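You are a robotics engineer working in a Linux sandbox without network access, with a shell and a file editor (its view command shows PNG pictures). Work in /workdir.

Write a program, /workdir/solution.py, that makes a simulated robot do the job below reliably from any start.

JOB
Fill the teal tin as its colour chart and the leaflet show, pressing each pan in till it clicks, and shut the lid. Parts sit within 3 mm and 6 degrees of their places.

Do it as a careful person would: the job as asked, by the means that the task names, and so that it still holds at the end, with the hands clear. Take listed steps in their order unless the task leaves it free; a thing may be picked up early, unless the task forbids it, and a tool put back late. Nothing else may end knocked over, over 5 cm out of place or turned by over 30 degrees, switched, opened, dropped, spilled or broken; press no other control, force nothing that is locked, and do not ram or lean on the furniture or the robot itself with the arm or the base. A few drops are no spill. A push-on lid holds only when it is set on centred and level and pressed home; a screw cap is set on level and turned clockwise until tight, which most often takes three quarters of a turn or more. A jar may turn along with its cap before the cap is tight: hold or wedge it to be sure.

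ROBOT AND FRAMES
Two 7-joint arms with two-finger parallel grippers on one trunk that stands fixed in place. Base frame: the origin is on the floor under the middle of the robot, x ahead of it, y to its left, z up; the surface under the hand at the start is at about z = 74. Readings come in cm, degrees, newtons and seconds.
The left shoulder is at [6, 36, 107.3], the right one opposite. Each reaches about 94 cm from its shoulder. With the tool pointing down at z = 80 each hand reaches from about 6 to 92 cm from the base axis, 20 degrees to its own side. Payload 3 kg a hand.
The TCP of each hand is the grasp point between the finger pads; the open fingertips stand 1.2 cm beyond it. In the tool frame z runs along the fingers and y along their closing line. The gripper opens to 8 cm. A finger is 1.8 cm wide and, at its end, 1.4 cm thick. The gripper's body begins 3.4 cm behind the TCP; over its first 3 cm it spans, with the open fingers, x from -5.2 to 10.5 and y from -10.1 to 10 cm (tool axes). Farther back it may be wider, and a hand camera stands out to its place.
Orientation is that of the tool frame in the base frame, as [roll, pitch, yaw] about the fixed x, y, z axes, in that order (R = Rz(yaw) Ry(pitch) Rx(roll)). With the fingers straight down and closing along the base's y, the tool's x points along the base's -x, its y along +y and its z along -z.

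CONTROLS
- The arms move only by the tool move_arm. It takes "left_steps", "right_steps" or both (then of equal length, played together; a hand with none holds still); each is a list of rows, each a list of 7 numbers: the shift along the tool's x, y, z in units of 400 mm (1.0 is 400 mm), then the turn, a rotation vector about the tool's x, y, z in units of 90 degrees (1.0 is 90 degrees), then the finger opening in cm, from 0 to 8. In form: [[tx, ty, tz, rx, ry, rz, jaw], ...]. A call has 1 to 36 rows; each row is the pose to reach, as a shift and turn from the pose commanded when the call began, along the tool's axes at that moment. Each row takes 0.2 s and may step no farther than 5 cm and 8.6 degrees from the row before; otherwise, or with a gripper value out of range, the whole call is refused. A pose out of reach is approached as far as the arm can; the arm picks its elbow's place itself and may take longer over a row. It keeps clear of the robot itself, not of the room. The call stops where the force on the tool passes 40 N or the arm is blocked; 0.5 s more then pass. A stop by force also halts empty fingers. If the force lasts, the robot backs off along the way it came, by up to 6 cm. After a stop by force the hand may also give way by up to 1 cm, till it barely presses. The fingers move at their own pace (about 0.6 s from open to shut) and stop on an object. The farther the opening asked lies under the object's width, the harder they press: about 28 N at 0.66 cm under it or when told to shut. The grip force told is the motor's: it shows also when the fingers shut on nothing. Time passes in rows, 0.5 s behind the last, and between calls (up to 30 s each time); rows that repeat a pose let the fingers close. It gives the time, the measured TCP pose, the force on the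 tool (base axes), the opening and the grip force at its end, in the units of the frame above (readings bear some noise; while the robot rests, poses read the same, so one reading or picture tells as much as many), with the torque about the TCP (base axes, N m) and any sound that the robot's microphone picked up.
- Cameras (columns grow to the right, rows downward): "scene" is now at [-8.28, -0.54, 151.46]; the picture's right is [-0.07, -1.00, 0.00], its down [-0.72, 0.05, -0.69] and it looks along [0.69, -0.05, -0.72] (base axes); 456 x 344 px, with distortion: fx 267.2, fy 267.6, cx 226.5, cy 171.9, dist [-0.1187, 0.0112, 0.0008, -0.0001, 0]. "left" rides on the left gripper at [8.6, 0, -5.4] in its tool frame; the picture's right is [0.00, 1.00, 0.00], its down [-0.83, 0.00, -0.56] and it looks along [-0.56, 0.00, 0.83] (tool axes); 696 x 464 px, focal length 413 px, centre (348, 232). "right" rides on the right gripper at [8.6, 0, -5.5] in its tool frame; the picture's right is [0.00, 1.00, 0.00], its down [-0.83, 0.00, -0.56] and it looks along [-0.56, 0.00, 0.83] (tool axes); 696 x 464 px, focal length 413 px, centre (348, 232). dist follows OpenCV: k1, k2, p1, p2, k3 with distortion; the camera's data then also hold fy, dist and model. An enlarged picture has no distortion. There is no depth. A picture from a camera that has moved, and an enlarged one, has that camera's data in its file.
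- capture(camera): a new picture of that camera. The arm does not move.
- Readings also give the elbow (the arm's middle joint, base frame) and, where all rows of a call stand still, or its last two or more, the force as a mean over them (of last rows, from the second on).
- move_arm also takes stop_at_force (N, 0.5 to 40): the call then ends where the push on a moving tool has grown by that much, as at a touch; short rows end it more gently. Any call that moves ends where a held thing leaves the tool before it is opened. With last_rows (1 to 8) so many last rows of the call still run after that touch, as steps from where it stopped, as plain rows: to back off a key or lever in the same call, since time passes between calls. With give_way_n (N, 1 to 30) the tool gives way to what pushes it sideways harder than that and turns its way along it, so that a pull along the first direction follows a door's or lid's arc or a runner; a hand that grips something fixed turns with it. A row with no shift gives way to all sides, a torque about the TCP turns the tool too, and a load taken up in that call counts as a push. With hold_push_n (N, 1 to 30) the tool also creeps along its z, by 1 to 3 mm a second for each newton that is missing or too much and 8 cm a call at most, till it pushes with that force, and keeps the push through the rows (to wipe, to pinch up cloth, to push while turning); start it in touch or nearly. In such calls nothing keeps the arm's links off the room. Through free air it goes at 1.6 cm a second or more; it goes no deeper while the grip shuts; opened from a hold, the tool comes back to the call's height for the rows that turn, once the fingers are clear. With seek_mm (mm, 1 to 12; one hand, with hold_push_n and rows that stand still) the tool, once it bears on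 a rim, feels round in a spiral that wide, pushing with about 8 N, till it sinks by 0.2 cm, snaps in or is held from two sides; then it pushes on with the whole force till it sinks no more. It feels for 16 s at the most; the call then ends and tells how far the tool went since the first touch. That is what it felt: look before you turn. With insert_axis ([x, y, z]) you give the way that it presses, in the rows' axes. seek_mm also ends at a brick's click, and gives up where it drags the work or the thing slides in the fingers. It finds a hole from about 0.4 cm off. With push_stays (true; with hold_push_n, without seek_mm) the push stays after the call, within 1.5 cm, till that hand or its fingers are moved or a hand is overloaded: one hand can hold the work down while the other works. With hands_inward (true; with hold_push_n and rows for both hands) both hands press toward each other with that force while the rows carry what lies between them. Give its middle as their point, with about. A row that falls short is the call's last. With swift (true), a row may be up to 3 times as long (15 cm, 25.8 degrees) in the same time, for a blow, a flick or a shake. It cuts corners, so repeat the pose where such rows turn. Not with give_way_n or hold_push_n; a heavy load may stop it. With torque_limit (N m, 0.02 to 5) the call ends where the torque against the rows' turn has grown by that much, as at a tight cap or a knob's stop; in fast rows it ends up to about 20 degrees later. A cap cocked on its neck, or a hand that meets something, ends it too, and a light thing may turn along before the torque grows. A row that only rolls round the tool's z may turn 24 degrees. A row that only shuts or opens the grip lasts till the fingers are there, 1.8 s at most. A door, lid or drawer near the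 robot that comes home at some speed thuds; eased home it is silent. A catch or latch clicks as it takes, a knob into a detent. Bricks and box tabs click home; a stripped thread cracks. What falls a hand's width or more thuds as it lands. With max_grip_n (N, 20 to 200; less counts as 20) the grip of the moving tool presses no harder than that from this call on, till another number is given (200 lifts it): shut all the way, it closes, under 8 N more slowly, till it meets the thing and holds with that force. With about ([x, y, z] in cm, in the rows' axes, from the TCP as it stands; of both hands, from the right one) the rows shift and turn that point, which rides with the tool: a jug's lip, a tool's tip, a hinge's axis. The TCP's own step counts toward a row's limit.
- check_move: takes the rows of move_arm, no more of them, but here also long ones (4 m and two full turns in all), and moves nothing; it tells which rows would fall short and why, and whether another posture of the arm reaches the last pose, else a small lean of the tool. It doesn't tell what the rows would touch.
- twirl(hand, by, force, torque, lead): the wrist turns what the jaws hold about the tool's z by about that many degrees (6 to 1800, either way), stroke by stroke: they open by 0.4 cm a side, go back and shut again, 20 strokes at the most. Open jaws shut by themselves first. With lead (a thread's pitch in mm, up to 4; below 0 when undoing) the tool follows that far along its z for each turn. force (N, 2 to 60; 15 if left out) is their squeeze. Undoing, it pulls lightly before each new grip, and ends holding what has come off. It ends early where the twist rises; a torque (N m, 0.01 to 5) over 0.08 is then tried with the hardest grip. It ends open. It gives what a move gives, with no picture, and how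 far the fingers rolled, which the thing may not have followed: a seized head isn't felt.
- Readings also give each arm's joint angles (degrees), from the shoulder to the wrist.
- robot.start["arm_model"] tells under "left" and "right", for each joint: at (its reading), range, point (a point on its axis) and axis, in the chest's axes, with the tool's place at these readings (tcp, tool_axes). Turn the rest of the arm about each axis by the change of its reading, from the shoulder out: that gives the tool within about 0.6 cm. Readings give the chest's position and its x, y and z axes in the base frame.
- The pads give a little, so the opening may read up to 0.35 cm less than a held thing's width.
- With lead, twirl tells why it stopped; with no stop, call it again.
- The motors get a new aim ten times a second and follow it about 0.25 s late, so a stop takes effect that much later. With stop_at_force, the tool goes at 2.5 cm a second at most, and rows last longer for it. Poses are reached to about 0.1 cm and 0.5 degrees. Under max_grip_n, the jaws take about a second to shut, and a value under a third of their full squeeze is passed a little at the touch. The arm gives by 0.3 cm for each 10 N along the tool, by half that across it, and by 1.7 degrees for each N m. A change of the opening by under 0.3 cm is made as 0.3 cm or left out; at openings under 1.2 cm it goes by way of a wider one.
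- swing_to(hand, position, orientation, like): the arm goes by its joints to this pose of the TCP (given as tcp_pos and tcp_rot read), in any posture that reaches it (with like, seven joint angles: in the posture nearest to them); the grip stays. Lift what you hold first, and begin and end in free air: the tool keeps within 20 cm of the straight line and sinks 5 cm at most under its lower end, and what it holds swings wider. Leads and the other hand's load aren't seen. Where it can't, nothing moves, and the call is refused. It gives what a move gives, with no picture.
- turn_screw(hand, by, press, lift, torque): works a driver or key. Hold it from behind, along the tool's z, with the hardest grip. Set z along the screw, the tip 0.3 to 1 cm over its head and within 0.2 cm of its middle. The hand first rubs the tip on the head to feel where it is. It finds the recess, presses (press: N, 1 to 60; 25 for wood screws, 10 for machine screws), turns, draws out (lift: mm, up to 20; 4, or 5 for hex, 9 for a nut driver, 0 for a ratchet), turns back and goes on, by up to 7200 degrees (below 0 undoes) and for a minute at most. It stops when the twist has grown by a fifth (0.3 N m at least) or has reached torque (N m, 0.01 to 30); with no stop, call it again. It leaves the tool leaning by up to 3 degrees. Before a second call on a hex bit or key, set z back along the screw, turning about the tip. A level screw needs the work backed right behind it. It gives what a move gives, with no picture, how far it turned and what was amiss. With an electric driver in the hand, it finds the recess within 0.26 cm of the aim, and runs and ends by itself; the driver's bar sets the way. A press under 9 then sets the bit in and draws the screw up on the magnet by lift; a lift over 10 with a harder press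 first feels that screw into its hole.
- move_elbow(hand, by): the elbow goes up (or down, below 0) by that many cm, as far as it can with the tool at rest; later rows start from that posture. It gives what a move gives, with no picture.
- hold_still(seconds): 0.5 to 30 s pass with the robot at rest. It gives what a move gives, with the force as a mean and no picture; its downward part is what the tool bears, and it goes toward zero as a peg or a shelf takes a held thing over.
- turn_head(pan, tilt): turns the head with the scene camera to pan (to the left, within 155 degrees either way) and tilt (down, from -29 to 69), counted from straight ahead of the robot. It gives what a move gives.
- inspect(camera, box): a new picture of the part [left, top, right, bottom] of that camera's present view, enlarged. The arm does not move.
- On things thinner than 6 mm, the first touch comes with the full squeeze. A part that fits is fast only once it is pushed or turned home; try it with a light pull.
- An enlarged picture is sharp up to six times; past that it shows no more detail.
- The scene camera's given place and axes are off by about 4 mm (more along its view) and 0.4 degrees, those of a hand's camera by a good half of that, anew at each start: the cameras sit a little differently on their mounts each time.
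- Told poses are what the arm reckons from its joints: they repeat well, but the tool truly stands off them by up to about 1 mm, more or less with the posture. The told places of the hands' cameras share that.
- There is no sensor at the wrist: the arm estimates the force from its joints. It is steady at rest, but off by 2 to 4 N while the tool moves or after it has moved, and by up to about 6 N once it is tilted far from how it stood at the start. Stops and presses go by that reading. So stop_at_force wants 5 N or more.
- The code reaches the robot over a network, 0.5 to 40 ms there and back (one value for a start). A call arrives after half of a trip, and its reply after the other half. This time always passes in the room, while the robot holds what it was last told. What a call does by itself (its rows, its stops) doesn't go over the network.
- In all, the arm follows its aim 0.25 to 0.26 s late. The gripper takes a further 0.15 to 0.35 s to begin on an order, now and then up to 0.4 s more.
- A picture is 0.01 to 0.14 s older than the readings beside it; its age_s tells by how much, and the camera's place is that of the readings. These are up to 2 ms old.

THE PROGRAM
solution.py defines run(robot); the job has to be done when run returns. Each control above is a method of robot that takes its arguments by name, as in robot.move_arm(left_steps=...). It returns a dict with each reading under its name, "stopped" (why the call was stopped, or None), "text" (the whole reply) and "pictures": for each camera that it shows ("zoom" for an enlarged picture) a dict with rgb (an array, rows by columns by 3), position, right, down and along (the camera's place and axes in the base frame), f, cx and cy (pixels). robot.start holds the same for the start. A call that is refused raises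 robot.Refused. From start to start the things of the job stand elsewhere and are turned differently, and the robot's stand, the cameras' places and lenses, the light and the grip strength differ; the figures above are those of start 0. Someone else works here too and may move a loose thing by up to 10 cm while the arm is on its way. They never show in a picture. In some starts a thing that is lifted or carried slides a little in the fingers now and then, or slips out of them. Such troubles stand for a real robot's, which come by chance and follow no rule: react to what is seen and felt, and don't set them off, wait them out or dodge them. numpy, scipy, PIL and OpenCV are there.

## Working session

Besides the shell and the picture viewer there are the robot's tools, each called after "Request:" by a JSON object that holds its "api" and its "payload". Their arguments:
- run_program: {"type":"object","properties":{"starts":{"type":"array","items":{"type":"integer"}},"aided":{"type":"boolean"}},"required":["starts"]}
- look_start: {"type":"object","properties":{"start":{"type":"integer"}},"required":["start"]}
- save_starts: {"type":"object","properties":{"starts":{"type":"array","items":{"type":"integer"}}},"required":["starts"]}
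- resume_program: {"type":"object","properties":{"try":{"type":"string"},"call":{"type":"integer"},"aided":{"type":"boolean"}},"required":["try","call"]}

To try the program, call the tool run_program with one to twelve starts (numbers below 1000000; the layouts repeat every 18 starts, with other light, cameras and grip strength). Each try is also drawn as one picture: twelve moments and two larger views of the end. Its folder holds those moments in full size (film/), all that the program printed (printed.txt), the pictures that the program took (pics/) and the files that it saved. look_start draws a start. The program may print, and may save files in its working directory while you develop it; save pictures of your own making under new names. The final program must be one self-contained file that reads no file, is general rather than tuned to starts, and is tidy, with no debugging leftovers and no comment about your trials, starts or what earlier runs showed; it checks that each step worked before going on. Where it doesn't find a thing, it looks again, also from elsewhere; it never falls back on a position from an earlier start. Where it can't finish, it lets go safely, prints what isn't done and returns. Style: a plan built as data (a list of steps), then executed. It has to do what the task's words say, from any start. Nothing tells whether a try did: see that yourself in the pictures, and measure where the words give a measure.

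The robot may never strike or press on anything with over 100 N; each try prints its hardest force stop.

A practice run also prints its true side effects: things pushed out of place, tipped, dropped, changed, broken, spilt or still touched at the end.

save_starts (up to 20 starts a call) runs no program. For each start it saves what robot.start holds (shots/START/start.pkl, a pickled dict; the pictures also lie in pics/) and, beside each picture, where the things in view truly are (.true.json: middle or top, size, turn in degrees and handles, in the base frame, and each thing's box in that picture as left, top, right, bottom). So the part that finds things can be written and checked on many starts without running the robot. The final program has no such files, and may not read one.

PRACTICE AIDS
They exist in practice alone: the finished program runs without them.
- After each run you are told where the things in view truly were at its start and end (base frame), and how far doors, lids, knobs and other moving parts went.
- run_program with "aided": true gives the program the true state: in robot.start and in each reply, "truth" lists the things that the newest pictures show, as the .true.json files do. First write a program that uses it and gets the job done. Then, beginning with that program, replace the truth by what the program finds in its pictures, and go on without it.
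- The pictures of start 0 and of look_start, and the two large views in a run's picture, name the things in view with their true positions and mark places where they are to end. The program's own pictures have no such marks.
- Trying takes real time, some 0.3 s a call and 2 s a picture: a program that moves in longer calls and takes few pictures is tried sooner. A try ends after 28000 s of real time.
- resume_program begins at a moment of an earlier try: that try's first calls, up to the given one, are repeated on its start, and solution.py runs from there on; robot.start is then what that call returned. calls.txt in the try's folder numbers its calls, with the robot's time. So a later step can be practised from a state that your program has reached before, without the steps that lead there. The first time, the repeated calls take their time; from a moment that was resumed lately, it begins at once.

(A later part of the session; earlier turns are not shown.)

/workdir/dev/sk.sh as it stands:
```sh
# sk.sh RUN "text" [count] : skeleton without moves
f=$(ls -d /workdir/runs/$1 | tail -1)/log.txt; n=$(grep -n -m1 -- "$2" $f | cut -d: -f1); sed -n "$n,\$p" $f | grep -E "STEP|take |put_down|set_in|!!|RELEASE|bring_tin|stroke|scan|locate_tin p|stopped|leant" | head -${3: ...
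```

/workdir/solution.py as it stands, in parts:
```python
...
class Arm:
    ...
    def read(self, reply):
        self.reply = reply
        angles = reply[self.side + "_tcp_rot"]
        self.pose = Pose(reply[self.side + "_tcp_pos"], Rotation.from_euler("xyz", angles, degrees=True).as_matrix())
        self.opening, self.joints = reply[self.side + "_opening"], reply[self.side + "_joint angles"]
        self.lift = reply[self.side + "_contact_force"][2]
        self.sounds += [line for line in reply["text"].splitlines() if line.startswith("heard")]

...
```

Request:
{"api": "run_program", "payload": {"starts": [112,115,116,117,118,119,122,124,125,126,127,146]}}

```text
start 112: the program ran to its end; ended at 631 s after 515 calls; force stops 0; side effects: none; picture: runs/042_start112/film.png
truly, at the start (base frame, cm): teal tin middle [62.3, -4.1, 74.8], turned -89.0 degrees; white eraser middle [60.0, -35.7, 75.4], turned -7.0 degrees; travel brush middle [70.6, -30.5, 76.2], turned -90.0 degrees; large green pan middle [52.3, 20.3, 75.4], turned -167.0 degrees; large red pan middle [66.1, 20.9, 75.4], turned -53.0 degrees; large grey pan middle [69.3, 13.3, 75.4], turned 2.0 degrees; large blue pan middle [61.6, 28.7, 75.4], turned -169.0 degrees; large yellow pan middle [51.5, 8.5, 74.8], turned 53.0 degrees; large brown pan middle [61.1, 14.5, 75.4], turned -4.0 degrees; large pink pan middle [71.0, 26.1, 75.4], turned 18.0 degrees; large black pan middle [65.4, 14.3, 75.4], turned 180.0 degrees; large teal pan middle [58.0, 19.7, 75.4], turned -124.0 degrees; large purple pan middle [51.0, -22.7, 75.4], turned 32.0 degrees; large beige pan middle [54.9, -34.8, 75.4], turned 55.0 degrees; large orange pan middle [53.5, -39.9, 75.4],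 turned 5.0 degrees; round gold pan middle [64.1, -30.0, 75.4], turned 155.0 degrees
truly, at the end (base frame, cm): teal tin middle [62.8, -4.4, 74.8], turned -89.0 degrees; white eraser middle [59.5, -13.0, 75.1], turned -89.0 degrees; travel brush middle [62.9, -4.4, 75.5], turned -89.0 degrees; large green pan middle [59.3, 2.1, 75.1], turned -89.0 degrees; large red pan middle [66.3, -0.6, 75.1], turned 91.0 degrees; large grey pan middle [59.4, -6.0, 75.1], turned -88.0 degrees; large blue pan middle [66.4, -8.7, 75.1], turned -89.0 degrees; large yellow pan middle [66.2, 4.8, 75.1], turned 91.0 degrees; large brown pan middle [59.3, -3.3, 75.1], turned -89.0 degrees; large pink pan middle [66.3, -3.3, 75.1], turned 91.0 degrees; large black pan middle [59.4, -8.7, 75.1], turned 91.0 degrees; large teal pan middle [59.2, 4.8, 75.1], turned -90.0 degrees; large purple pan middle [66.4, -6.0, 75.1], turned 91.0 degrees; large beige pan middle [59.3, -0.6, 75.1], turned 90.0 degrees; large orange pan middle [66.3, 2.1, 75.1], turned -89.0 degrees; round gold pan middle [66.4, -12.9, 75.1], turned 34.0 degrees
set in the back row, pan 1: the pan is not where it was
The tin is filled and shut.
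calls 515 real 394 s

start 115: the program ran to its end; ended at 673 s after 555 calls; force stops 0; side effects: none; picture: runs/042_start115/film.png
truly, at the start (base frame, cm): teal tin middle [57.3, -15.5, 74.8], turned -90.0 degrees; white eraser middle [58.0, -42.3, 75.4], turned -42.0 degrees; travel brush middle [65.6, -40.5, 76.2], turned -90.0 degrees; large green pan middle [48.2, 16.6, 75.4], turned -86.0 degrees; large red pan middle [55.8, 8.3, 75.4], turned 49.0 degrees; large grey pan middle [50.5, 7.2, 75.4], turned 101.0 degrees; large blue pan middle [62.4, 12.3, 75.4], turned 66.0 degrees; large yellow pan middle [59.9, -1.3, 75.1], turned 73.0 degrees; large brown pan middle [56.1, 3.3, 75.4], turned -86.0 degrees; large pink pan middle [64.6, 18.8, 75.4], turned 131.0 degrees; large black pan middle [62.0, 7.4, 75.4], turned -88.0 degrees; large teal pan middle [64.1, 3.3, 75.4], turned -83.0 degrees; large purple pan middle [50.9, -35.7, 75.4], turned -45.0 degrees; large beige pan middle [50.9, -41.3, 75.4], turned -34.0 degrees; large orange pan middle [43.8, -48.6, 75.3], turned 79.0 degrees; round gold pan middle [59.9, -30.1, 75.3], turned -128.0 degrees
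truly, at the end (base frame, cm): teal tin middle [57.5, -15.4, 74.8], turned -90.0 degrees; white eraser middle [54.0, -23.9, 75.1], turned -91.0 degrees; travel brush middle [57.5, -15.5, 75.5], turned -90.0 degrees; large green pan middle [54.1, -8.8, 75.1], turned 88.0 degrees; large red pan middle [61.1, -11.6, 75.1], turned -90.0 degrees; large grey pan middle [54.0, -16.9, 75.1], turned 90.0 degrees; large blue pan middle [61.0, -19.7, 75.1], turned -90.0 degrees; large yellow pan middle [61.1, -6.2, 75.1], turned -90.0 degrees; large brown pan middle [54.0, -14.2, 75.1], turned -90.0 degrees; large pink pan middle [61.0, -14.3, 75.1], turned -90.0 degrees; large black pan middle [54.0, -19.6, 75.1], turned -90.0 degrees; large teal pan middle [54.1, -6.1, 75.1], turned 90.0 degrees; large purple pan middle [61.0, -17.0, 75.1], turned -90.0 degrees; large beige pan middle [54.1, -11.5, 75.1], turned -90.0 degrees; large orange pan middle [61.1, -8.9, 75.1], turned 89.0 degrees; round gold pan middle [61.0, -23.9, 75.1], turned 174.0 degrees
set in the eraser: the right hand was stopped in row 8 (right hand): the held thing left the tool
The tin is filled and shut.
calls 555 real 398 s

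start 116: the program ran to its end; ended at 718 s after 573 calls; force stops 0; side effects: none; picture: runs/042_start116/film.png
truly, at the start (base frame, cm): teal tin middle [67.3, -5.5, 74.8], turned -90.0 degrees; white eraser middle [67.8, -40.9, 75.3], turned 13.0 degrees; travel brush middle [75.6, -30.5, 76.2], turned -90.0 degrees; large green pan middle [55.3, 28.1, 75.4], turned 47.0 degrees; large red pan middle [60.8, 20.3, 75.4], turned -100.0 degrees; large grey pan middle [56.3, 8.6, 75.2], turned 25.0 degrees; large blue pan middle [61.0, 25.5, 75.4], turned -60.0 degrees; large yellow pan middle [68.2, 27.3, 75.4], turned -144.0 degrees; large brown pan middle [66.6, 14.8, 75.4], turned 81.0 degrees; large pink pan middle [73.5, 19.2, 75.4], turned -119.0 degrees; large black pan middle [59.0, 15.7, 75.4], turned 102.0 degrees; large teal pan middle [72.0, 12.4, 75.4], turned 113.0 degrees; large purple pan middle [57.4, -30.6, 75.4], turned 167.0 degrees; large beige pan middle [70.8, -20.1, 75.3], turned -112.0 degrees; large orange pan middle [60.6, -39.3, 75.4], turned 98.0 degrees; round gold pan middle [69.5, -29.5, 75.4], turned -7.0 degrees
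truly, at the end (base frame, cm): teal tin middle [68.1, -5.8, 74.8], turned -90.0 degrees; white eraser middle [64.5, -14.3, 75.1], turned -91.0 degrees; travel brush middle [68.1, -5.8, 75.5], turned -91.0 degrees; large green pan middle [64.6, 0.8, 75.1], turned 89.0 degrees; large red pan middle [71.6, -2.0, 75.1], turned -90.0 degrees; large grey pan middle [64.6, -7.3, 75.1], turned 90.0 degrees; large blue pan middle [71.5, -10.1, 75.1], turned 90.0 degrees; large yellow pan middle [71.6, 3.4, 75.1], turned -90.0 degrees; large brown pan middle [64.6, -4.6, 75.1], turned 90.0 degrees; large pink pan middle [71.6, -4.7, 75.1], turned -90.0 degrees; large black pan middle [64.5, -10.0, 75.1], turned 90.0 degrees; large teal pan middle [64.6, 3.5, 75.1], turned -90.0 degrees; large purple pan middle [71.6, -7.4, 75.1], turned 90.0 degrees; large beige pan middle [64.6, -1.9, 75.1], turned 90.0 degrees; large orange pan middle [71.6, 0.7, 75.1], turned 89.0 degrees; round gold pan middle [71.5, -14.3, 75.1], turned -117.0 degrees
set in the back row, pan 1: the pan is not where it was
set in the eraser: the eraser is not where it was
The tin is filled and shut.
calls 573 real 412 s

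start 117: the program ran to its end; ended at 652 s after 525 calls; force stops 0; side effects: none; picture: runs/042_start117/film.png
truly, at the start (base frame, cm): teal tin middle [62.3, -10.5, 74.8], turned -90.0 degrees; white eraser middle [56.9, -40.2, 75.4], turned 19.0 degrees; travel brush middle [67.8, -34.4, 76.2], turned -87.0 degrees; large green pan middle [52.5, 22.9, 75.4], turned 121.0 degrees; large red pan middle [55.3, 12.1, 75.4], turned 87.0 degrees; large grey pan middle [52.3, 2.6, 74.8], turned 93.0 degrees; large blue pan middle [55.1, 17.7, 75.4], turned -166.0 degrees; large yellow pan middle [64.8, 13.5, 75.4], turned -96.0 degrees; large brown pan middle [61.1, 4.0, 74.8], turned 43.0 degrees; large pink pan middle [70.2, 23.8, 75.4], turned 83.0 degrees; large black pan middle [71.7, 16.0, 75.4], turned -90.0 degrees; large teal pan middle [58.8, 23.8, 75.4], turned -165.0 degrees; large purple pan middle [59.0, -26.1, 75.4], turned -5.0 degrees; large beige pan middle [53.7, -32.8, 75.4], turned -16.0 degrees; large orange pan middle [64.3, -42.4, 75.4], turned 75.0 degrees; round gold pan middle [63.6, -27.6, 75.4], turned -102.0 degrees
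truly, at the end (base frame, cm): teal tin middle [62.9, -10.3, 74.8], turned -90.0 degrees; white eraser middle [59.3, -18.8, 75.1], turned -90.0 degrees; travel brush middle [62.9, -10.4, 75.5], turned -90.0 degrees; large green pan middle [59.4, -3.8, 75.1], turned -90.0 degrees; large red pan middle [66.4, -6.5, 75.1], turned -90.0 degrees; large grey pan middle [59.4, -11.9, 75.1], turned 90.0 degrees; large blue pan middle [66.4, -14.6, 75.1], turned 90.0 degrees; large yellow pan middle [66.4, -1.1, 75.1], turned 89.0 degrees; large brown pan middle [59.4, -9.2, 75.1], turned -91.0 degrees; large pink pan middle [66.4, -9.2, 75.1], turned 90.0 degrees; large black pan middle [59.4, -14.6, 75.1], turned -90.0 degrees; large teal pan middle [59.4, -1.1, 75.1], turned -90.0 degrees; large purple pan middle [66.4, -11.9, 75.1], turned -91.0 degrees; large beige pan middle [59.4, -6.5, 75.1], turned -90.0 degrees; large orange pan middle [66.4, -3.8, 75.1], turned 90.0 degrees; round gold pan middle [66.4, -18.8, 75.1], turned -72.0 degrees
set in the back row, pan 1: the pan is not where it was
The tin is filled and shut.
calls 525 real 381 s

start 118: the program ran to its end; ended at 862 s after 654 calls; force stops 0; side effects: none; picture: runs/042_start118/film.png
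truly, at the start (base frame, cm): teal tin middle [70.0, -6.5, 74.8], turned -97.0 degrees; white eraser middle [63.8, -35.5, 75.4], turned -150.0 degrees; travel brush middle [75.6, -30.5, 76.2], turned -90.0 degrees; large green pan middle [60.0, 9.7, 75.4], turned -12.0 degrees; large red pan middle [65.6, 16.6, 75.4], turned -95.0 degrees; large grey pan middle [56.0, 12.5, 75.4], turned 174.0 degrees; large blue pan middle [56.0, 26.0, 75.4], turned 64.0 degrees; large yellow pan middle [69.1, 21.5, 75.4], turned -134.0 degrees; large brown pan middle [66.3, 12.9, 75.4], turned -86.0 degrees; large pink pan middle [75.0, 23.2, 75.4], turned 6.0 degrees; large black pan middle [67.8, 8.5, 75.2], turned 69.0 degrees; large teal pan middle [76.7, 15.1, 75.4], turned 33.0 degrees; large purple pan middle [70.5, -26.1, 75.4], turned 130.0 degrees; large beige pan middle [69.1, -34.0, 75.4], turned 106.0 degrees; large orange pan middle [54.1, -39.3, 75.4], turned 48.0 degrees; round gold pan middle [63.3, -25.6, 75.4], turned 24.0 degrees
truly, at the end (base frame, cm): teal tin middle [70.6, -6.2, 74.8], turned -98.0 degrees; white eraser middle [66.0, -14.1, 75.1], turned 82.0 degrees; travel brush middle [70.6, -6.1, 75.5], turned -98.0 degrees; large green pan middle [68.1, 0.7, 75.1], turned 82.0 degrees; large red pan middle [74.6, -2.9, 75.1], turned 82.0 degrees; large grey pan middle [67.0, -7.3, 75.1], turned 82.0 degrees; large blue pan middle [73.5, -10.9, 75.1], turned -98.0 degrees; large yellow pan middle [75.4, 2.5, 75.1], turned -97.0 degrees; large brown pan middle [67.3, -4.6, 75.1], turned -97.0 degrees; large pink pan middle [74.3, -5.6, 75.1], turned -98.0 degrees; large black pan middle [66.6, -10.0, 75.1], turned -97.0 degrees; large teal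 pan middle [68.4, 3.4, 75.1], turned 83.0 degrees; large purple pan middle [73.9, -8.2, 75.1], turned 82.0 degrees; large beige pan middle [67.7, -1.9, 75.1], turned 82.0 degrees; large orange pan middle [75.0, -0.2, 75.1], turned 83.0 degrees; round gold pan middle [72.9, -15.1, 75.1], turned -97.0 degrees
set in the back row, pan 2: the right hand was stopped in row 9 (right hand): the held thing left the tool
set in the back row, pan 2: the right hand was stopped in row 6 (right hand): the held thing left the tool
set in the back row, pan 3: the pan is not where it was
set in the back row, pan 3: the right hand was stopped in row 7 (right hand): the held thing left the tool
The tin is filled and shut.
calls 654 real 492 s

start 119: the program ran to its end; ended at 690 s after 556 calls; force stops 0; side effects: none; picture: runs/042_start119/film.png
truly, at the start (base frame, cm): teal tin middle [69.7, -15.6, 74.8], turned -94.0 degrees; white eraser middle [67.6, -48.0, 75.4], turned -150.0 degrees; travel brush middle [75.6, -40.5, 76.2], turned -90.0 degrees; large green pan middle [58.1, 16.0, 75.4], turned -83.0 degrees; large red pan middle [60.8, 8.8, 75.4], turned 84.0 degrees; large grey pan middle [58.9, 2.8, 75.4], turned -85.0 degrees; large blue pan middle [62.6, 17.3, 75.4], turned 20.0 degrees; large yellow pan middle [65.3, -0.9, 75.2], turned 84.0 degrees; large brown pan middle [68.0, 15.8, 75.4], turned 74.0 degrees; large pink pan middle [57.9, -2.3, 75.1], turned 150.0 degrees; large black pan middle [74.5, 10.3, 75.4], turned -85.0 degrees; large teal pan middle [72.3, 0.9, 75.4], turned -81.0 degrees; large purple pan middle [59.4, -35.9, 75.4], turned 67.0 degrees; large beige pan middle [57.8, -40.5, 75.4], turned -86.0 degrees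; large orange pan middle [60.5, -51.2, 75.2], turned 77.0 degrees; round gold pan middle [65.5, -34.2, 75.4], turned -171.0 degrees
truly, at the end (base frame, cm): teal tin middle [70.3, -15.3, 74.8], turned -95.0 degrees; white eraser middle [66.1, -23.5, 75.1], turned 85.0 degrees; travel brush middle [70.4, -15.3, 75.5], turned -95.0 degrees; large green pan middle [67.4, -8.6, 75.1], turned -95.0 degrees; large red pan middle [74.1, -11.8, 75.1], turned -95.0 degrees; large grey pan middle [66.7, -16.6, 75.1], turned -94.0 degrees; large blue pan middle [73.5, -19.9, 75.1], turned -95.0 degrees; large yellow pan middle [74.6, -6.4, 75.1], turned 86.0 degrees; large brown pan middle [66.9, -14.0, 75.1], turned 85.0 degrees; large pink pan middle [73.9, -14.5, 75.1], turned 85.0 degrees; large black pan middle [66.5, -19.3, 75.1], turned 85.0 degrees; large teal pan middle [67.6, -5.9, 75.1], turned -95.0 degrees; large purple pan middle [73.7, -17.2, 75.1], turned 85.0 degrees; large beige pan middle [67.2, -11.3, 75.1], turned -94.0 degrees; large orange pan middle [74.3, -9.1, 75.1], turned 86.0 degrees; round gold pan middle [73.1, -24.1, 75.1], turned 147.0 degrees
The tin is filled and shut.
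calls 556 real 424 s

start 122: the program ran to its end; ended at 675 s after 554 calls; force stops 0; side effects: none; picture: runs/042_start122/film.png
truly, at the start (base frame, cm): teal tin middle [57.3, -15.5, 74.8], turned -90.0 degrees; white eraser middle [52.8, -43.3, 75.4], turned 171.0 degrees; travel brush middle [65.3, -41.3, 76.2], turned -94.0 degrees; large green pan middle [46.4, 18.4, 75.4], turned 153.0 degrees; large red pan middle [48.3, 9.5, 75.4], turned -96.0 degrees; large grey pan middle [45.6, 2.8, 75.4], turned -63.0 degrees; large blue pan middle [56.3, 19.2, 75.4], turned -20.0 degrees; large yellow pan middle [52.1, 5.2, 75.4], turned -177.0 degrees; large brown pan middle [66.3, 11.3, 75.4], turned 40.0 degrees; large pink pan middle [61.5, 16.9, 75.4], turned 38.0 degrees; large black pan middle [59.0, -1.5, 75.1], turned 86.0 degrees; large teal pan middle [63.3, 5.0, 75.4], turned 37.0 degrees; large purple pan middle [58.6, -31.0, 75.4], turned 166.0 degrees; large beige pan middle [52.7, -35.9, 75.4], turned -171.0 degrees; large orange pan middle [44.3, -46.5, 75.4], turned 43.0 degrees; round gold pan middle [60.9, -42.2, 75.4], turned 68.0 degrees
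truly, at the end (base frame, cm): teal tin middle [57.7, -15.3, 74.8], turned -90.0 degrees; white eraser middle [54.1, -23.8, 75.1], turned 90.0 degrees; travel brush middle [57.8, -15.3, 75.5], turned -90.0 degrees; large green pan middle [54.3, -8.8, 75.1], turned 89.0 degrees; large red pan middle [61.3, -11.5, 75.1], turned 91.0 degrees; large grey pan middle [54.2, -16.9, 75.1], turned -91.0 degrees; large blue pan middle [61.2, -19.6, 75.1], turned -90.0 degrees; large yellow pan middle [61.3, -6.1, 75.1], turned -90.0 degrees; large brown pan middle [54.3, -14.2, 75.1], turned -91.0 degrees; large pink pan middle [61.3, -14.2, 75.1], turned -91.0 degrees; large black pan middle [54.2, -19.6, 75.1], turned 90.0 degrees; large teal pan middle [54.3, -6.1, 75.1], turned 89.0 degrees; large purple pan middle [61.2, -16.9, 75.1], turned 90.0 degrees; large beige pan middle [54.3, -11.5, 75.1], turned 90.0 degrees; large orange pan middle [61.3, -8.8, 75.1], turned 90.0 degrees; round gold pan middle [61.2, -23.8, 75.1], turned 116.0 degrees
set in the back row, pan 5: the right hand was stopped in row 5 (right hand): the held thing left the tool
set in the back row, pan 5: the right hand was stopped in row 7 (right hand): the held thing left the tool
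The tin is filled and shut.
calls 554 real 401 s

start 124: the program ran to its end; ended at 710 s after 569 calls; force stops 0; side effects: none; picture: runs/042_start124/film.png
truly, at the start (base frame, cm): teal tin middle [63.6, -10.4, 74.8], turned -91.0 degrees; white eraser middle [59.9, -45.2, 75.4], turned -56.0 degrees; travel brush middle [70.6, -35.5, 76.2], turned -90.0 degrees; large green pan middle [53.3, 18.5, 75.4], turned -18.0 degrees; large red pan middle [53.0, 12.6, 75.4], turned -108.0 degrees; large grey pan middle [51.2, 5.9, 75.4], turned -32.0 degrees; large blue pan middle [49.9, 23.6, 75.4], turned -173.0 degrees; large yellow pan middle [60.7, 20.8, 75.4], turned 96.0 degrees; large brown pan middle [59.6, 2.5, 75.1], turned -85.0 degrees; large pink pan middle [71.5, 22.9, 75.4], turned 110.0 degrees; large black pan middle [63.7, 10.5, 75.4], turned -78.0 degrees; large teal pan middle [69.8, 9.5, 75.4], turned -3.0 degrees; large purple pan middle [51.1, -39.4, 75.4], turned 49.0 degrees; large beige pan middle [54.9, -24.4, 75.1], turned -97.0 degrees; large orange pan middle [54.4, -45.9, 75.3], turned -62.0 degrees; round gold pan middle [63.7, -24.8, 75.2], turned -95.0 degrees
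truly, at the end (base frame, cm): teal tin middle [64.3, -10.2, 74.8], turned -91.0 degrees; white eraser middle [60.6, -18.7, 75.1], turned -91.0 degrees; travel brush middle [64.3, -10.2, 75.5], turned -91.0 degrees; large green pan middle [60.9, -3.7, 75.1], turned 89.0 degrees; large red pan middle [67.8, -6.5, 75.1], turned 89.0 degrees; large grey pan middle [60.7, -11.8, 75.1], turned -91.0 degrees; large blue pan middle [67.7, -14.6, 75.1], turned 89.0 degrees; large yellow pan middle [67.9, -1.1, 75.1], turned 89.0 degrees; large brown pan middle [60.8, -9.1, 75.1], turned -91.0 degrees; large pink pan middle [67.8, -9.2, 75.1], turned 89.0 degrees; large black pan middle [60.7, -14.5, 75.1], turned -91.0 degrees; large teal pan middle [60.9, -1.0, 75.1], turned 89.0 degrees; large purple pan middle [67.7, -11.9, 75.1], turned 89.0 degrees; large beige pan middle [60.8, -6.4, 75.1], turned -91.0 degrees; large orange pan middle [67.9, -3.8, 75.1], turned -91.0 degrees; round gold pan middle [67.6, -18.8, 75.1], turned -178.0 degrees
set in the round pan: the right hand was stopped in row 14 (right hand): the held thing left the tool
set in the round pan: the round pan is not where it was
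The tin is filled and shut.
calls 569 real 402 s

start 125: the program ran to its end; ended at 724 s after 563 calls; force stops 0; side effects: none; picture: runs/042_start125/film.png
truly, at the start (base frame, cm): teal tin middle [62.3, -5.5, 74.8], turned -90.0 degrees; white eraser middle [56.4, -40.8, 75.4], turned -168.0 degrees; travel brush middle [70.6, -30.5, 76.2], turned -90.0 degrees; large green pan middle [52.8, 25.4, 75.4], turned -81.0 degrees; large red pan middle [52.7, 19.5, 75.4], turned -68.0 degrees; large grey pan middle [55.1, 9.9, 75.4], turned 1.0 degrees; large blue pan middle [60.8, 27.5, 75.4], turned -6.0 degrees; large yellow pan middle [61.3, 19.5, 75.4], turned -88.0 degrees; large brown pan middle [64.8, 9.0, 75.2], turned -160.0 degrees; large pink pan middle [66.2, 24.9, 75.4], turned -44.0 degrees; large black pan middle [67.2, 19.3, 75.4], turned 32.0 degrees; large teal pan middle [70.1, 8.4, 74.8], turned 78.0 degrees; large purple pan middle [64.8, -19.7, 75.2], turned -102.0 degrees; large beige pan middle [51.2, -27.6, 75.4], turned 33.0 degrees; large orange pan middle [51.1, -40.8, 75.3], turned 151.0 degrees; round gold pan middle [63.6, -25.2, 75.4], turned -33.0 degrees
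truly, at the end (base frame, cm): teal tin middle [63.0, -5.4, 74.8], turned -90.0 degrees; white eraser middle [59.5, -13.9, 75.1], turned 90.0 degrees; travel brush middle [63.0, -5.4, 75.5], turned -90.0 degrees; large green pan middle [59.5, 1.1, 75.1], turned -91.0 degrees; large red pan middle [66.5, -1.6, 75.1], turned -90.0 degrees; large grey pan middle [59.5, -7.0, 75.1], turned -90.0 degrees; large blue pan middle [66.5, -9.7, 75.1], turned 90.0 degrees; large yellow pan middle [66.5, 3.8, 75.1], turned -90.0 degrees; large brown pan middle [59.5, -4.3, 75.1], turned 90.0 degrees; large pink pan middle [66.5, -4.3, 75.1], turned 89.0 degrees; large black pan middle [59.5, -9.7, 75.1], turned 90.0 degrees; large teal pan middle [59.5, 3.8, 75.1], turned 90.0 degrees; large purple pan middle [66.5, -7.0, 75.1], turned 90.0 degrees; large beige pan middle [59.5, -1.6, 75.1], turned -90.0 degrees; large orange pan middle [66.5, 1.1, 75.1], turned 90.0 degrees; round gold pan middle [66.5, -13.9, 75.1], turned -38.0 degrees
set in the eraser: the right hand was stopped in row 15 (right hand): the held thing left the tool
The tin is filled and shut.
calls 563 real 414 s

start 126: the program ran to its end; ended at 669 s after 547 calls; force stops 0; side effects: none; picture: runs/042_start126/film.png
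truly, at the start (base frame, cm): teal tin middle [66.1, -6.3, 74.8], turned -83.0 degrees; white eraser middle [61.5, -36.1, 75.4], turned 149.0 degrees; travel brush middle [75.6, -30.5, 76.2], turned -90.0 degrees; large green pan middle [58.2, 27.9, 75.4], turned -89.0 degrees; large red pan middle [55.9, 24.4, 75.4], turned -93.0 degrees; large grey pan middle [55.3, 13.9, 75.4], turned -136.0 degrees; large blue pan middle [55.5, 20.3, 75.4], turned -72.0 degrees; large yellow pan middle [68.6, 20.1, 75.4], turned 144.0 degrees; large brown pan middle [67.9, 26.3, 75.4], turned 121.0 degrees; large pink pan middle [62.7, 15.1, 75.4], turned -23.0 degrees; large black pan middle [76.4, 23.0, 75.4], turned -91.0 degrees; large teal pan middle [70.8, 11.4, 75.4], turned -77.0 degrees; large purple pan middle [69.5, -33.7, 75.4], turned -167.0 degrees; large beige pan middle [55.9, -29.0, 75.4], turned 6.0 degrees; large orange pan middle [65.7, -42.1, 75.1], turned 37.0 degrees; round gold pan middle [63.5, -21.9, 75.4], turned -114.0 degrees
truly, at the end (base frame, cm): teal tin middle [66.7, -6.4, 74.8], turned -83.0 degrees; white eraser middle [64.2, -15.3, 75.1], turned 96.0 degrees; travel brush middle [66.7, -6.4, 75.5], turned -83.0 degrees; large green pan middle [62.5, -0.4, 75.1], turned -84.0 degrees; large red pan middle [69.8, -2.3, 75.1], turned 96.0 degrees; large grey pan middle [63.4, -8.4, 75.1], turned -84.0 degrees; large blue pan middle [70.7, -10.3, 75.1], turned -85.0 degrees; large yellow pan middle [69.1, 3.1, 75.1], turned -83.0 degrees; large brown pan middle [63.1, -5.7, 75.1], turned 97.0 degrees; large pink pan middle [70.1, -4.9, 75.1], turned 96.0 degrees; large black pan middle [63.7, -11.1, 75.1], turned -83.0 degrees; large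 teal pan middle [62.2, 2.3, 75.1], turned -83.0 degrees; large purple pan middle [70.4, -7.6, 75.1], turned 96.0 degrees; large beige pan middle [62.8, -3.1, 75.1], turned -84.0 degrees; large orange pan middle [69.4, 0.4, 75.1], turned 97.0 degrees; round gold pan middle [71.2, -14.5, 75.1], turned -179.0 degrees
The tin is filled and shut.
calls 547 real 402 s

start 127: the program ran to its end; ended at 597 s after 493 calls; force stops 0; side effects: none; picture: runs/042_start127/film.png
truly, at the start (base frame, cm): teal tin middle [56.6, -0.7, 74.8], turned -92.0 degrees; white eraser middle [53.4, -29.1, 75.4], turned 47.0 degrees; travel brush middle [64.9, -25.9, 76.2], turned -95.0 degrees; large green pan middle [47.9, 33.7, 75.4], turned -113.0 degrees; large red pan middle [56.9, 21.5, 75.4], turned 165.0 degrees; large grey pan middle [48.7, 20.4, 75.4], turned -97.0 degrees; large blue pan middle [58.6, 32.2, 75.4], turned -92.0 degrees; large yellow pan middle [56.2, 27.3, 75.4], turned 65.0 degrees; large brown pan middle [56.9, 14.3, 75.1], turned 95.0 degrees; large pink pan middle [64.6, 29.3, 75.4], turned 61.0 degrees; large black pan middle [65.6, 24.5, 75.4], turned -97.0 degrees; large teal pan middle [47.1, 27.1, 75.4], turned -173.0 degrees; large purple pan middle [48.0, -29.1, 75.4], turned 19.0 degrees; large beige pan middle [47.7, -21.3, 75.4], turned 20.0 degrees; large orange pan middle [58.6, -34.5, 75.4], turned 16.0 degrees; round gold pan middle [59.8, -20.4, 75.4], turned 119.0 degrees
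truly, at the end (base frame, cm): teal tin middle [57.1, -0.8, 74.8], turned -91.0 degrees; white eraser middle [53.5, -9.2, 75.1], turned -91.0 degrees; travel brush middle [57.1, -0.8, 75.5], turned -91.0 degrees; large green pan middle [53.8, 5.8, 75.1], turned -91.0 degrees; large red pan middle [60.7, 2.9, 75.1], turned 88.0 degrees; large grey pan middle [53.6, -2.3, 75.1], turned -92.0 degrees; large blue pan middle [60.5, -5.2, 75.1], turned -92.0 degrees; large yellow pan middle [60.9, 8.3, 75.1], turned 89.0 degrees; large brown pan middle [53.7, 0.4, 75.1], turned 89.0 degrees; large pink pan middle [60.7, 0.2, 75.1], turned 89.0 degrees; large black pan middle [53.5, -5.0, 75.1], turned -92.0 degrees; large teal pan middle [53.9, 8.5, 75.1], turned -92.0 degrees; large purple pan middle [60.6, -2.5, 75.1], turned -92.0 degrees; large beige pan middle [53.7, 3.1, 75.1], turned 89.0 degrees; large orange pan middle [60.8, 5.6, 75.1], turned -91.0 degrees; round gold pan middle [60.4, -9.4, 75.1], turned 103.0 degrees
The tin is filled and shut.
calls 493 real 350 s

start 146: the program ran to its end; ended at 1140 s after 786 calls; force stops 0; side effects: none; picture: runs/042_start146/film.png
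truly, at the start (base frame, cm): teal tin middle [78.9, -17.7, 74.8], turned 163.0 degrees; white eraser middle [76.0, -51.2, 75.2], turned 37.0 degrees; travel brush middle [85.6, -40.5, 76.2], turned -90.0 degrees; large green pan middle [68.3, 16.1, 75.4], turned -86.0 degrees; large red pan middle [66.1, 9.9, 75.4], turned 174.0 degrees; large grey pan middle [84.2, -1.2, 75.2], turned 95.0 degrees; large blue pan middle [78.9, 18.9, 75.4], turned 16.0 degrees; large yellow pan middle [73.8, 19.3, 75.4], turned -163.0 degrees; large brown pan middle [76.3, 2.9, 75.4], turned -86.0 degrees; large pink pan middle [84.4, 19.9, 75.3], turned -118.0 degrees; large black pan middle [83.1, 8.0, 75.4], turned 152.0 degrees; large teal pan middle [80.3, 13.9, 75.4], turned -99.0 degrees; large purple pan middle [70.1, -45.9, 75.4], turned -127.0 degrees; large beige pan middle [81.1, -36.2, 75.4], turned 75.0 degrees; large orange pan middle [67.7, -51.4, 75.2], turned -145.0 degrees; round gold pan middle [70.6, -40.3, 75.4], turned -67.0 degrees
truly, at the end (base frame, cm): teal tin middle [72.3, -15.2, 74.8], turned -177.0 degrees; white eraser middle [63.6, -12.2, 75.1], turned -177.0 degrees; travel brush middle [72.3, -15.2, 75.5], turned -176.0 degrees; large green pan middle [78.6, -11.4, 75.1], turned -176.0 degrees; large red pan middle [76.3, -18.5, 75.1], turned 3.0 degrees; large grey pan middle [70.5, -11.8, 75.1], turned 3.0 degrees; large blue pan middle [68.2, -19.0, 75.1], turned -177.0 degrees; large yellow pan middle [81.7, -18.2, 75.1], turned 3.0 degrees; large brown pan middle [73.2, -11.7, 75.1], turned -177.0 degrees; large pink pan middle [73.6, -18.7, 75.1], turned 3.0 degrees; large black pan middle [67.8, -12.0, 75.1], turned -177.0 degrees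; large teal pan middle [81.3, -11.2, 75.1], turned -176.0 degrees; large purple pan middle [70.9, -18.8, 75.1], turned 3.0 degrees; large beige pan middle [75.9, -11.5, 75.1], turned -178.0 degrees; large orange pan middle [79.0, -18.4, 75.1], turned -177.0 degrees; round gold pan middle [64.0, -19.2, 75.1], turned 135.0 degrees
set in the front row, pan 3: the right hand was stopped in row 5 (right hand): the held thing left the tool
set in the front row, pan 6: the left hand was stopped in row 7 (left hand): the held thing left the tool
The tin is filled and shut.
calls 786 real 622 s
```

```bash
cd /workdir; F='s/^ *[0-9]+ //; s/  +/ /g; s/\[ /[/g; s/Fit\(\(/(/; s/ t [0-9.]+ j \[[^]]*\] e \[[^]]*\]//; s/; the commanded.*//; s/stopped in row ([0-9]+) \(.*\): the held.*/SLIP row \1/'; for r in 115 118 122 124 125 146; do f=runs/042_start$r/log.txt; for n in $(grep -n "^.* \. .*held thing left" $f | cut -d: -f1); do echo "--- $r"; head -$n $f | grep -E " take " | tail -1 | sed -E "$F" | cut -c1-130; head -$n $f | grep weigh_up | tail -1 | sed -E "$F" | cut -c1-100; sed -n "${n}p" $f | sed -E "$F" | cut -c1-100;  done; done
```

```text
--- 115
c445 take eraser([57.95 -42.28 75.56] y-41.3 t3.5) G(right ([0. 0. 1.2] y-90.0 t0.0) 4.1)
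c452 weigh_up p452 ([58.07 -42.27 77.96] y-41.3 t0.1) s0.87 n87) d [0.02 0. 0.05] 0.4
c453 . r 10 [50.04 -26.82 79.41] [-179.7 0.1 -172.8] F [1. -0. 0.] o 0.0 SLIP row 8
--- 118
c78 take pan([54.01 -39.42 75.33] y47.6 t19.0)[1.02 0.57 0.28] G(right ([0. 0. 1.2] y90.0 t0.0) 3.5)
c88 weigh_up p88 ([53.94 -39.33 77.79] y48.1 t18.2) s0.95 n128) d [-0.02 0.01 0.02] 1.6
c89 . r 17 [57.15 -21.74 79.4 ] [175.2 10.4 151.5] F [1. -0. 1.] o 0.0 SLIP row 9
--- 118
c102 take pan([56.55 -26.81 75.41] y56.8 t0.0)[1.02 0.53 0.18] G(right ([0. 0. 1.2] y90.0 t0.0) 3.5)
c109 weigh_up p109 ([56.52 -26.7 77.89] y56.3 t0.5) s0.98 n121) d [0.03 -0.03 -0.05] 0.5
c111 . r 6 [74.32 -0.54 79.27] [179.6 -0.3 173.5] F [-2. 1. 2.] o 0.0 SLIP row 6
--- 118
c179 take pan([59.97 19. 75.49] y-107.9 t0.0)[0.82 0.22 0.22] G(right ([0. 0. 1.2] y90.0 t0.0) 3.5)
c190 weigh_up p190 ([59.95 18.94 77.81] y-107.8 t0.2) s0.98 n119) d [-0.01 0.01 -0.01] 0.1
c191 . r 17 [60.22 15.32 79.32] [-179.9 -0.1 -48.3] F [-1. 1. 1.] o 0.0 SLIP row 7
--- 122
c162 take pan([58.67 -31.07 75.34] y-14.2 t0.0)[0.41 0.24 0.61] G(right ([0. 0. 1.2] y-90.0 t0.0) 3.5)
c169 weigh_up p169 ([58.55 -31.08 77.97] y-14.1 t0.8) s0.89 n131) d [0.01 -0.01 -0.02] 0.7
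c170 . r 14 [55.99 -27.45 79.13] [-179.8 0.4 -124.4] F [0. 0. 3.] o 0.0 SLIP row 5
--- 122
c198 take pan([59.52 -34.82 75.37] y0.7 t0.0)[0.4 0.22 0.61] G(right ([0. 0. 1.2] y-90.0 t0.0) 3.5)
c205 weigh_up p205 ([59.56 -34.83 77.85] y0.8 t0.4) s0.94 n131) d [0.01 0.01 -0.01] 0.4
c206 . r 16 [56.04 -29.16 79.32] [179.8 0.1 -118.1] F [-0. -1. 3.] o 0.0 SLIP row 7
--- 124
c469 take round pan([63.59 -24.77 75.3 ] y-100.1 t19.2)[0.73 0.56 0.14] G(right ([0. 0. 1.2] y-20.3 t0.0) 4.3)
c476 weigh_up p476 ([63.8 -24.66 77.62] y-100.0 t18.3) s0.96 n126) d [0.12 0.18 -0.1 ] 1.1
c477 . r 14 [55.06 -18.78 79.48] [-179.9 -0.9 179.5] F [-0. -2. -0.] o 1.09 SLIP row 14
--- 125
c453 take eraser([56.46 -40.87 75.34] y12.2 t21.6) G(right ([0. 0. 1.2] y-90.0 t0.0) 4.1)
c460 weigh_up p460 ([56.42 -40.8 77.78] y11.7 t21.7) s0.88 n89) d [0.04 -0.08 0.04] 1.1
c461 . r 17 [54.4 -21.49 79.32] [174.6 3.3 -151.4] F [-1. 1. -0.] o 0.0 SLIP row 15
--- 146
c456 take pan([77.47 -42.87 75.43] y25.0 t0.0)[0.89 0.74 0.48] G(right ([0. 0. 1.2] y-90.0 t0.0) 3.5)
c464 weigh_up p464 ([77.46 -42.87 77.91] y25.0 t0.1) s0.94 n131) d [0.02 0.02 -0.03] 0.2
c465 . r 17 [77.45 -42.92 90.93] [-179.9 0. -64.9] F [0. 1. 1.] o 0.0 SLIP row 5
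--- 146
c639 take pan([77.49 7.23 75.46] y-22.3 t0.0)[0.21 0.21 0.22] G(left ([0. 0. 1.2] y90.0 t0.0) 3.5)
c647 weigh_up p647 ([77.47 7.21 77.95] y-21.8 t0.3) s0.98 n131) d [-0.02 0.01 -0.02] 0.6
c648 . l 9 [69.66 -3.21 79.31] [179.9 -0.4 87.2] F [0. 0. 1.] o 0.0 SLIP row 7
```

```bash
cd /workdir && cat build.sh && sh build.sh final && wc -l solution.py && awk 'length>125' solution.py | wc -l && grep -n -i -E "debug|dev|TODO|trial|start[0-9]|imwrite|open\(|pickle|truth" solution.py | head -30; python -c "import ast;ast.parse(open('solution.py').read());print('ok')"; python -m pyflakes solution.py 2>&1 | head
```

```text
cd /workdir; if [ "$1" = final ]; then cat src/*.py > solution.py; else cat src/*.py dev/hooks.py $2 > solution.py; fi; python -c "import ast;ast.parse(open('solution.py').read())"; wc -l solution.py
2347 solution.py
2347 solution.py
0
ok
python3.13: No module named pyflakes
```

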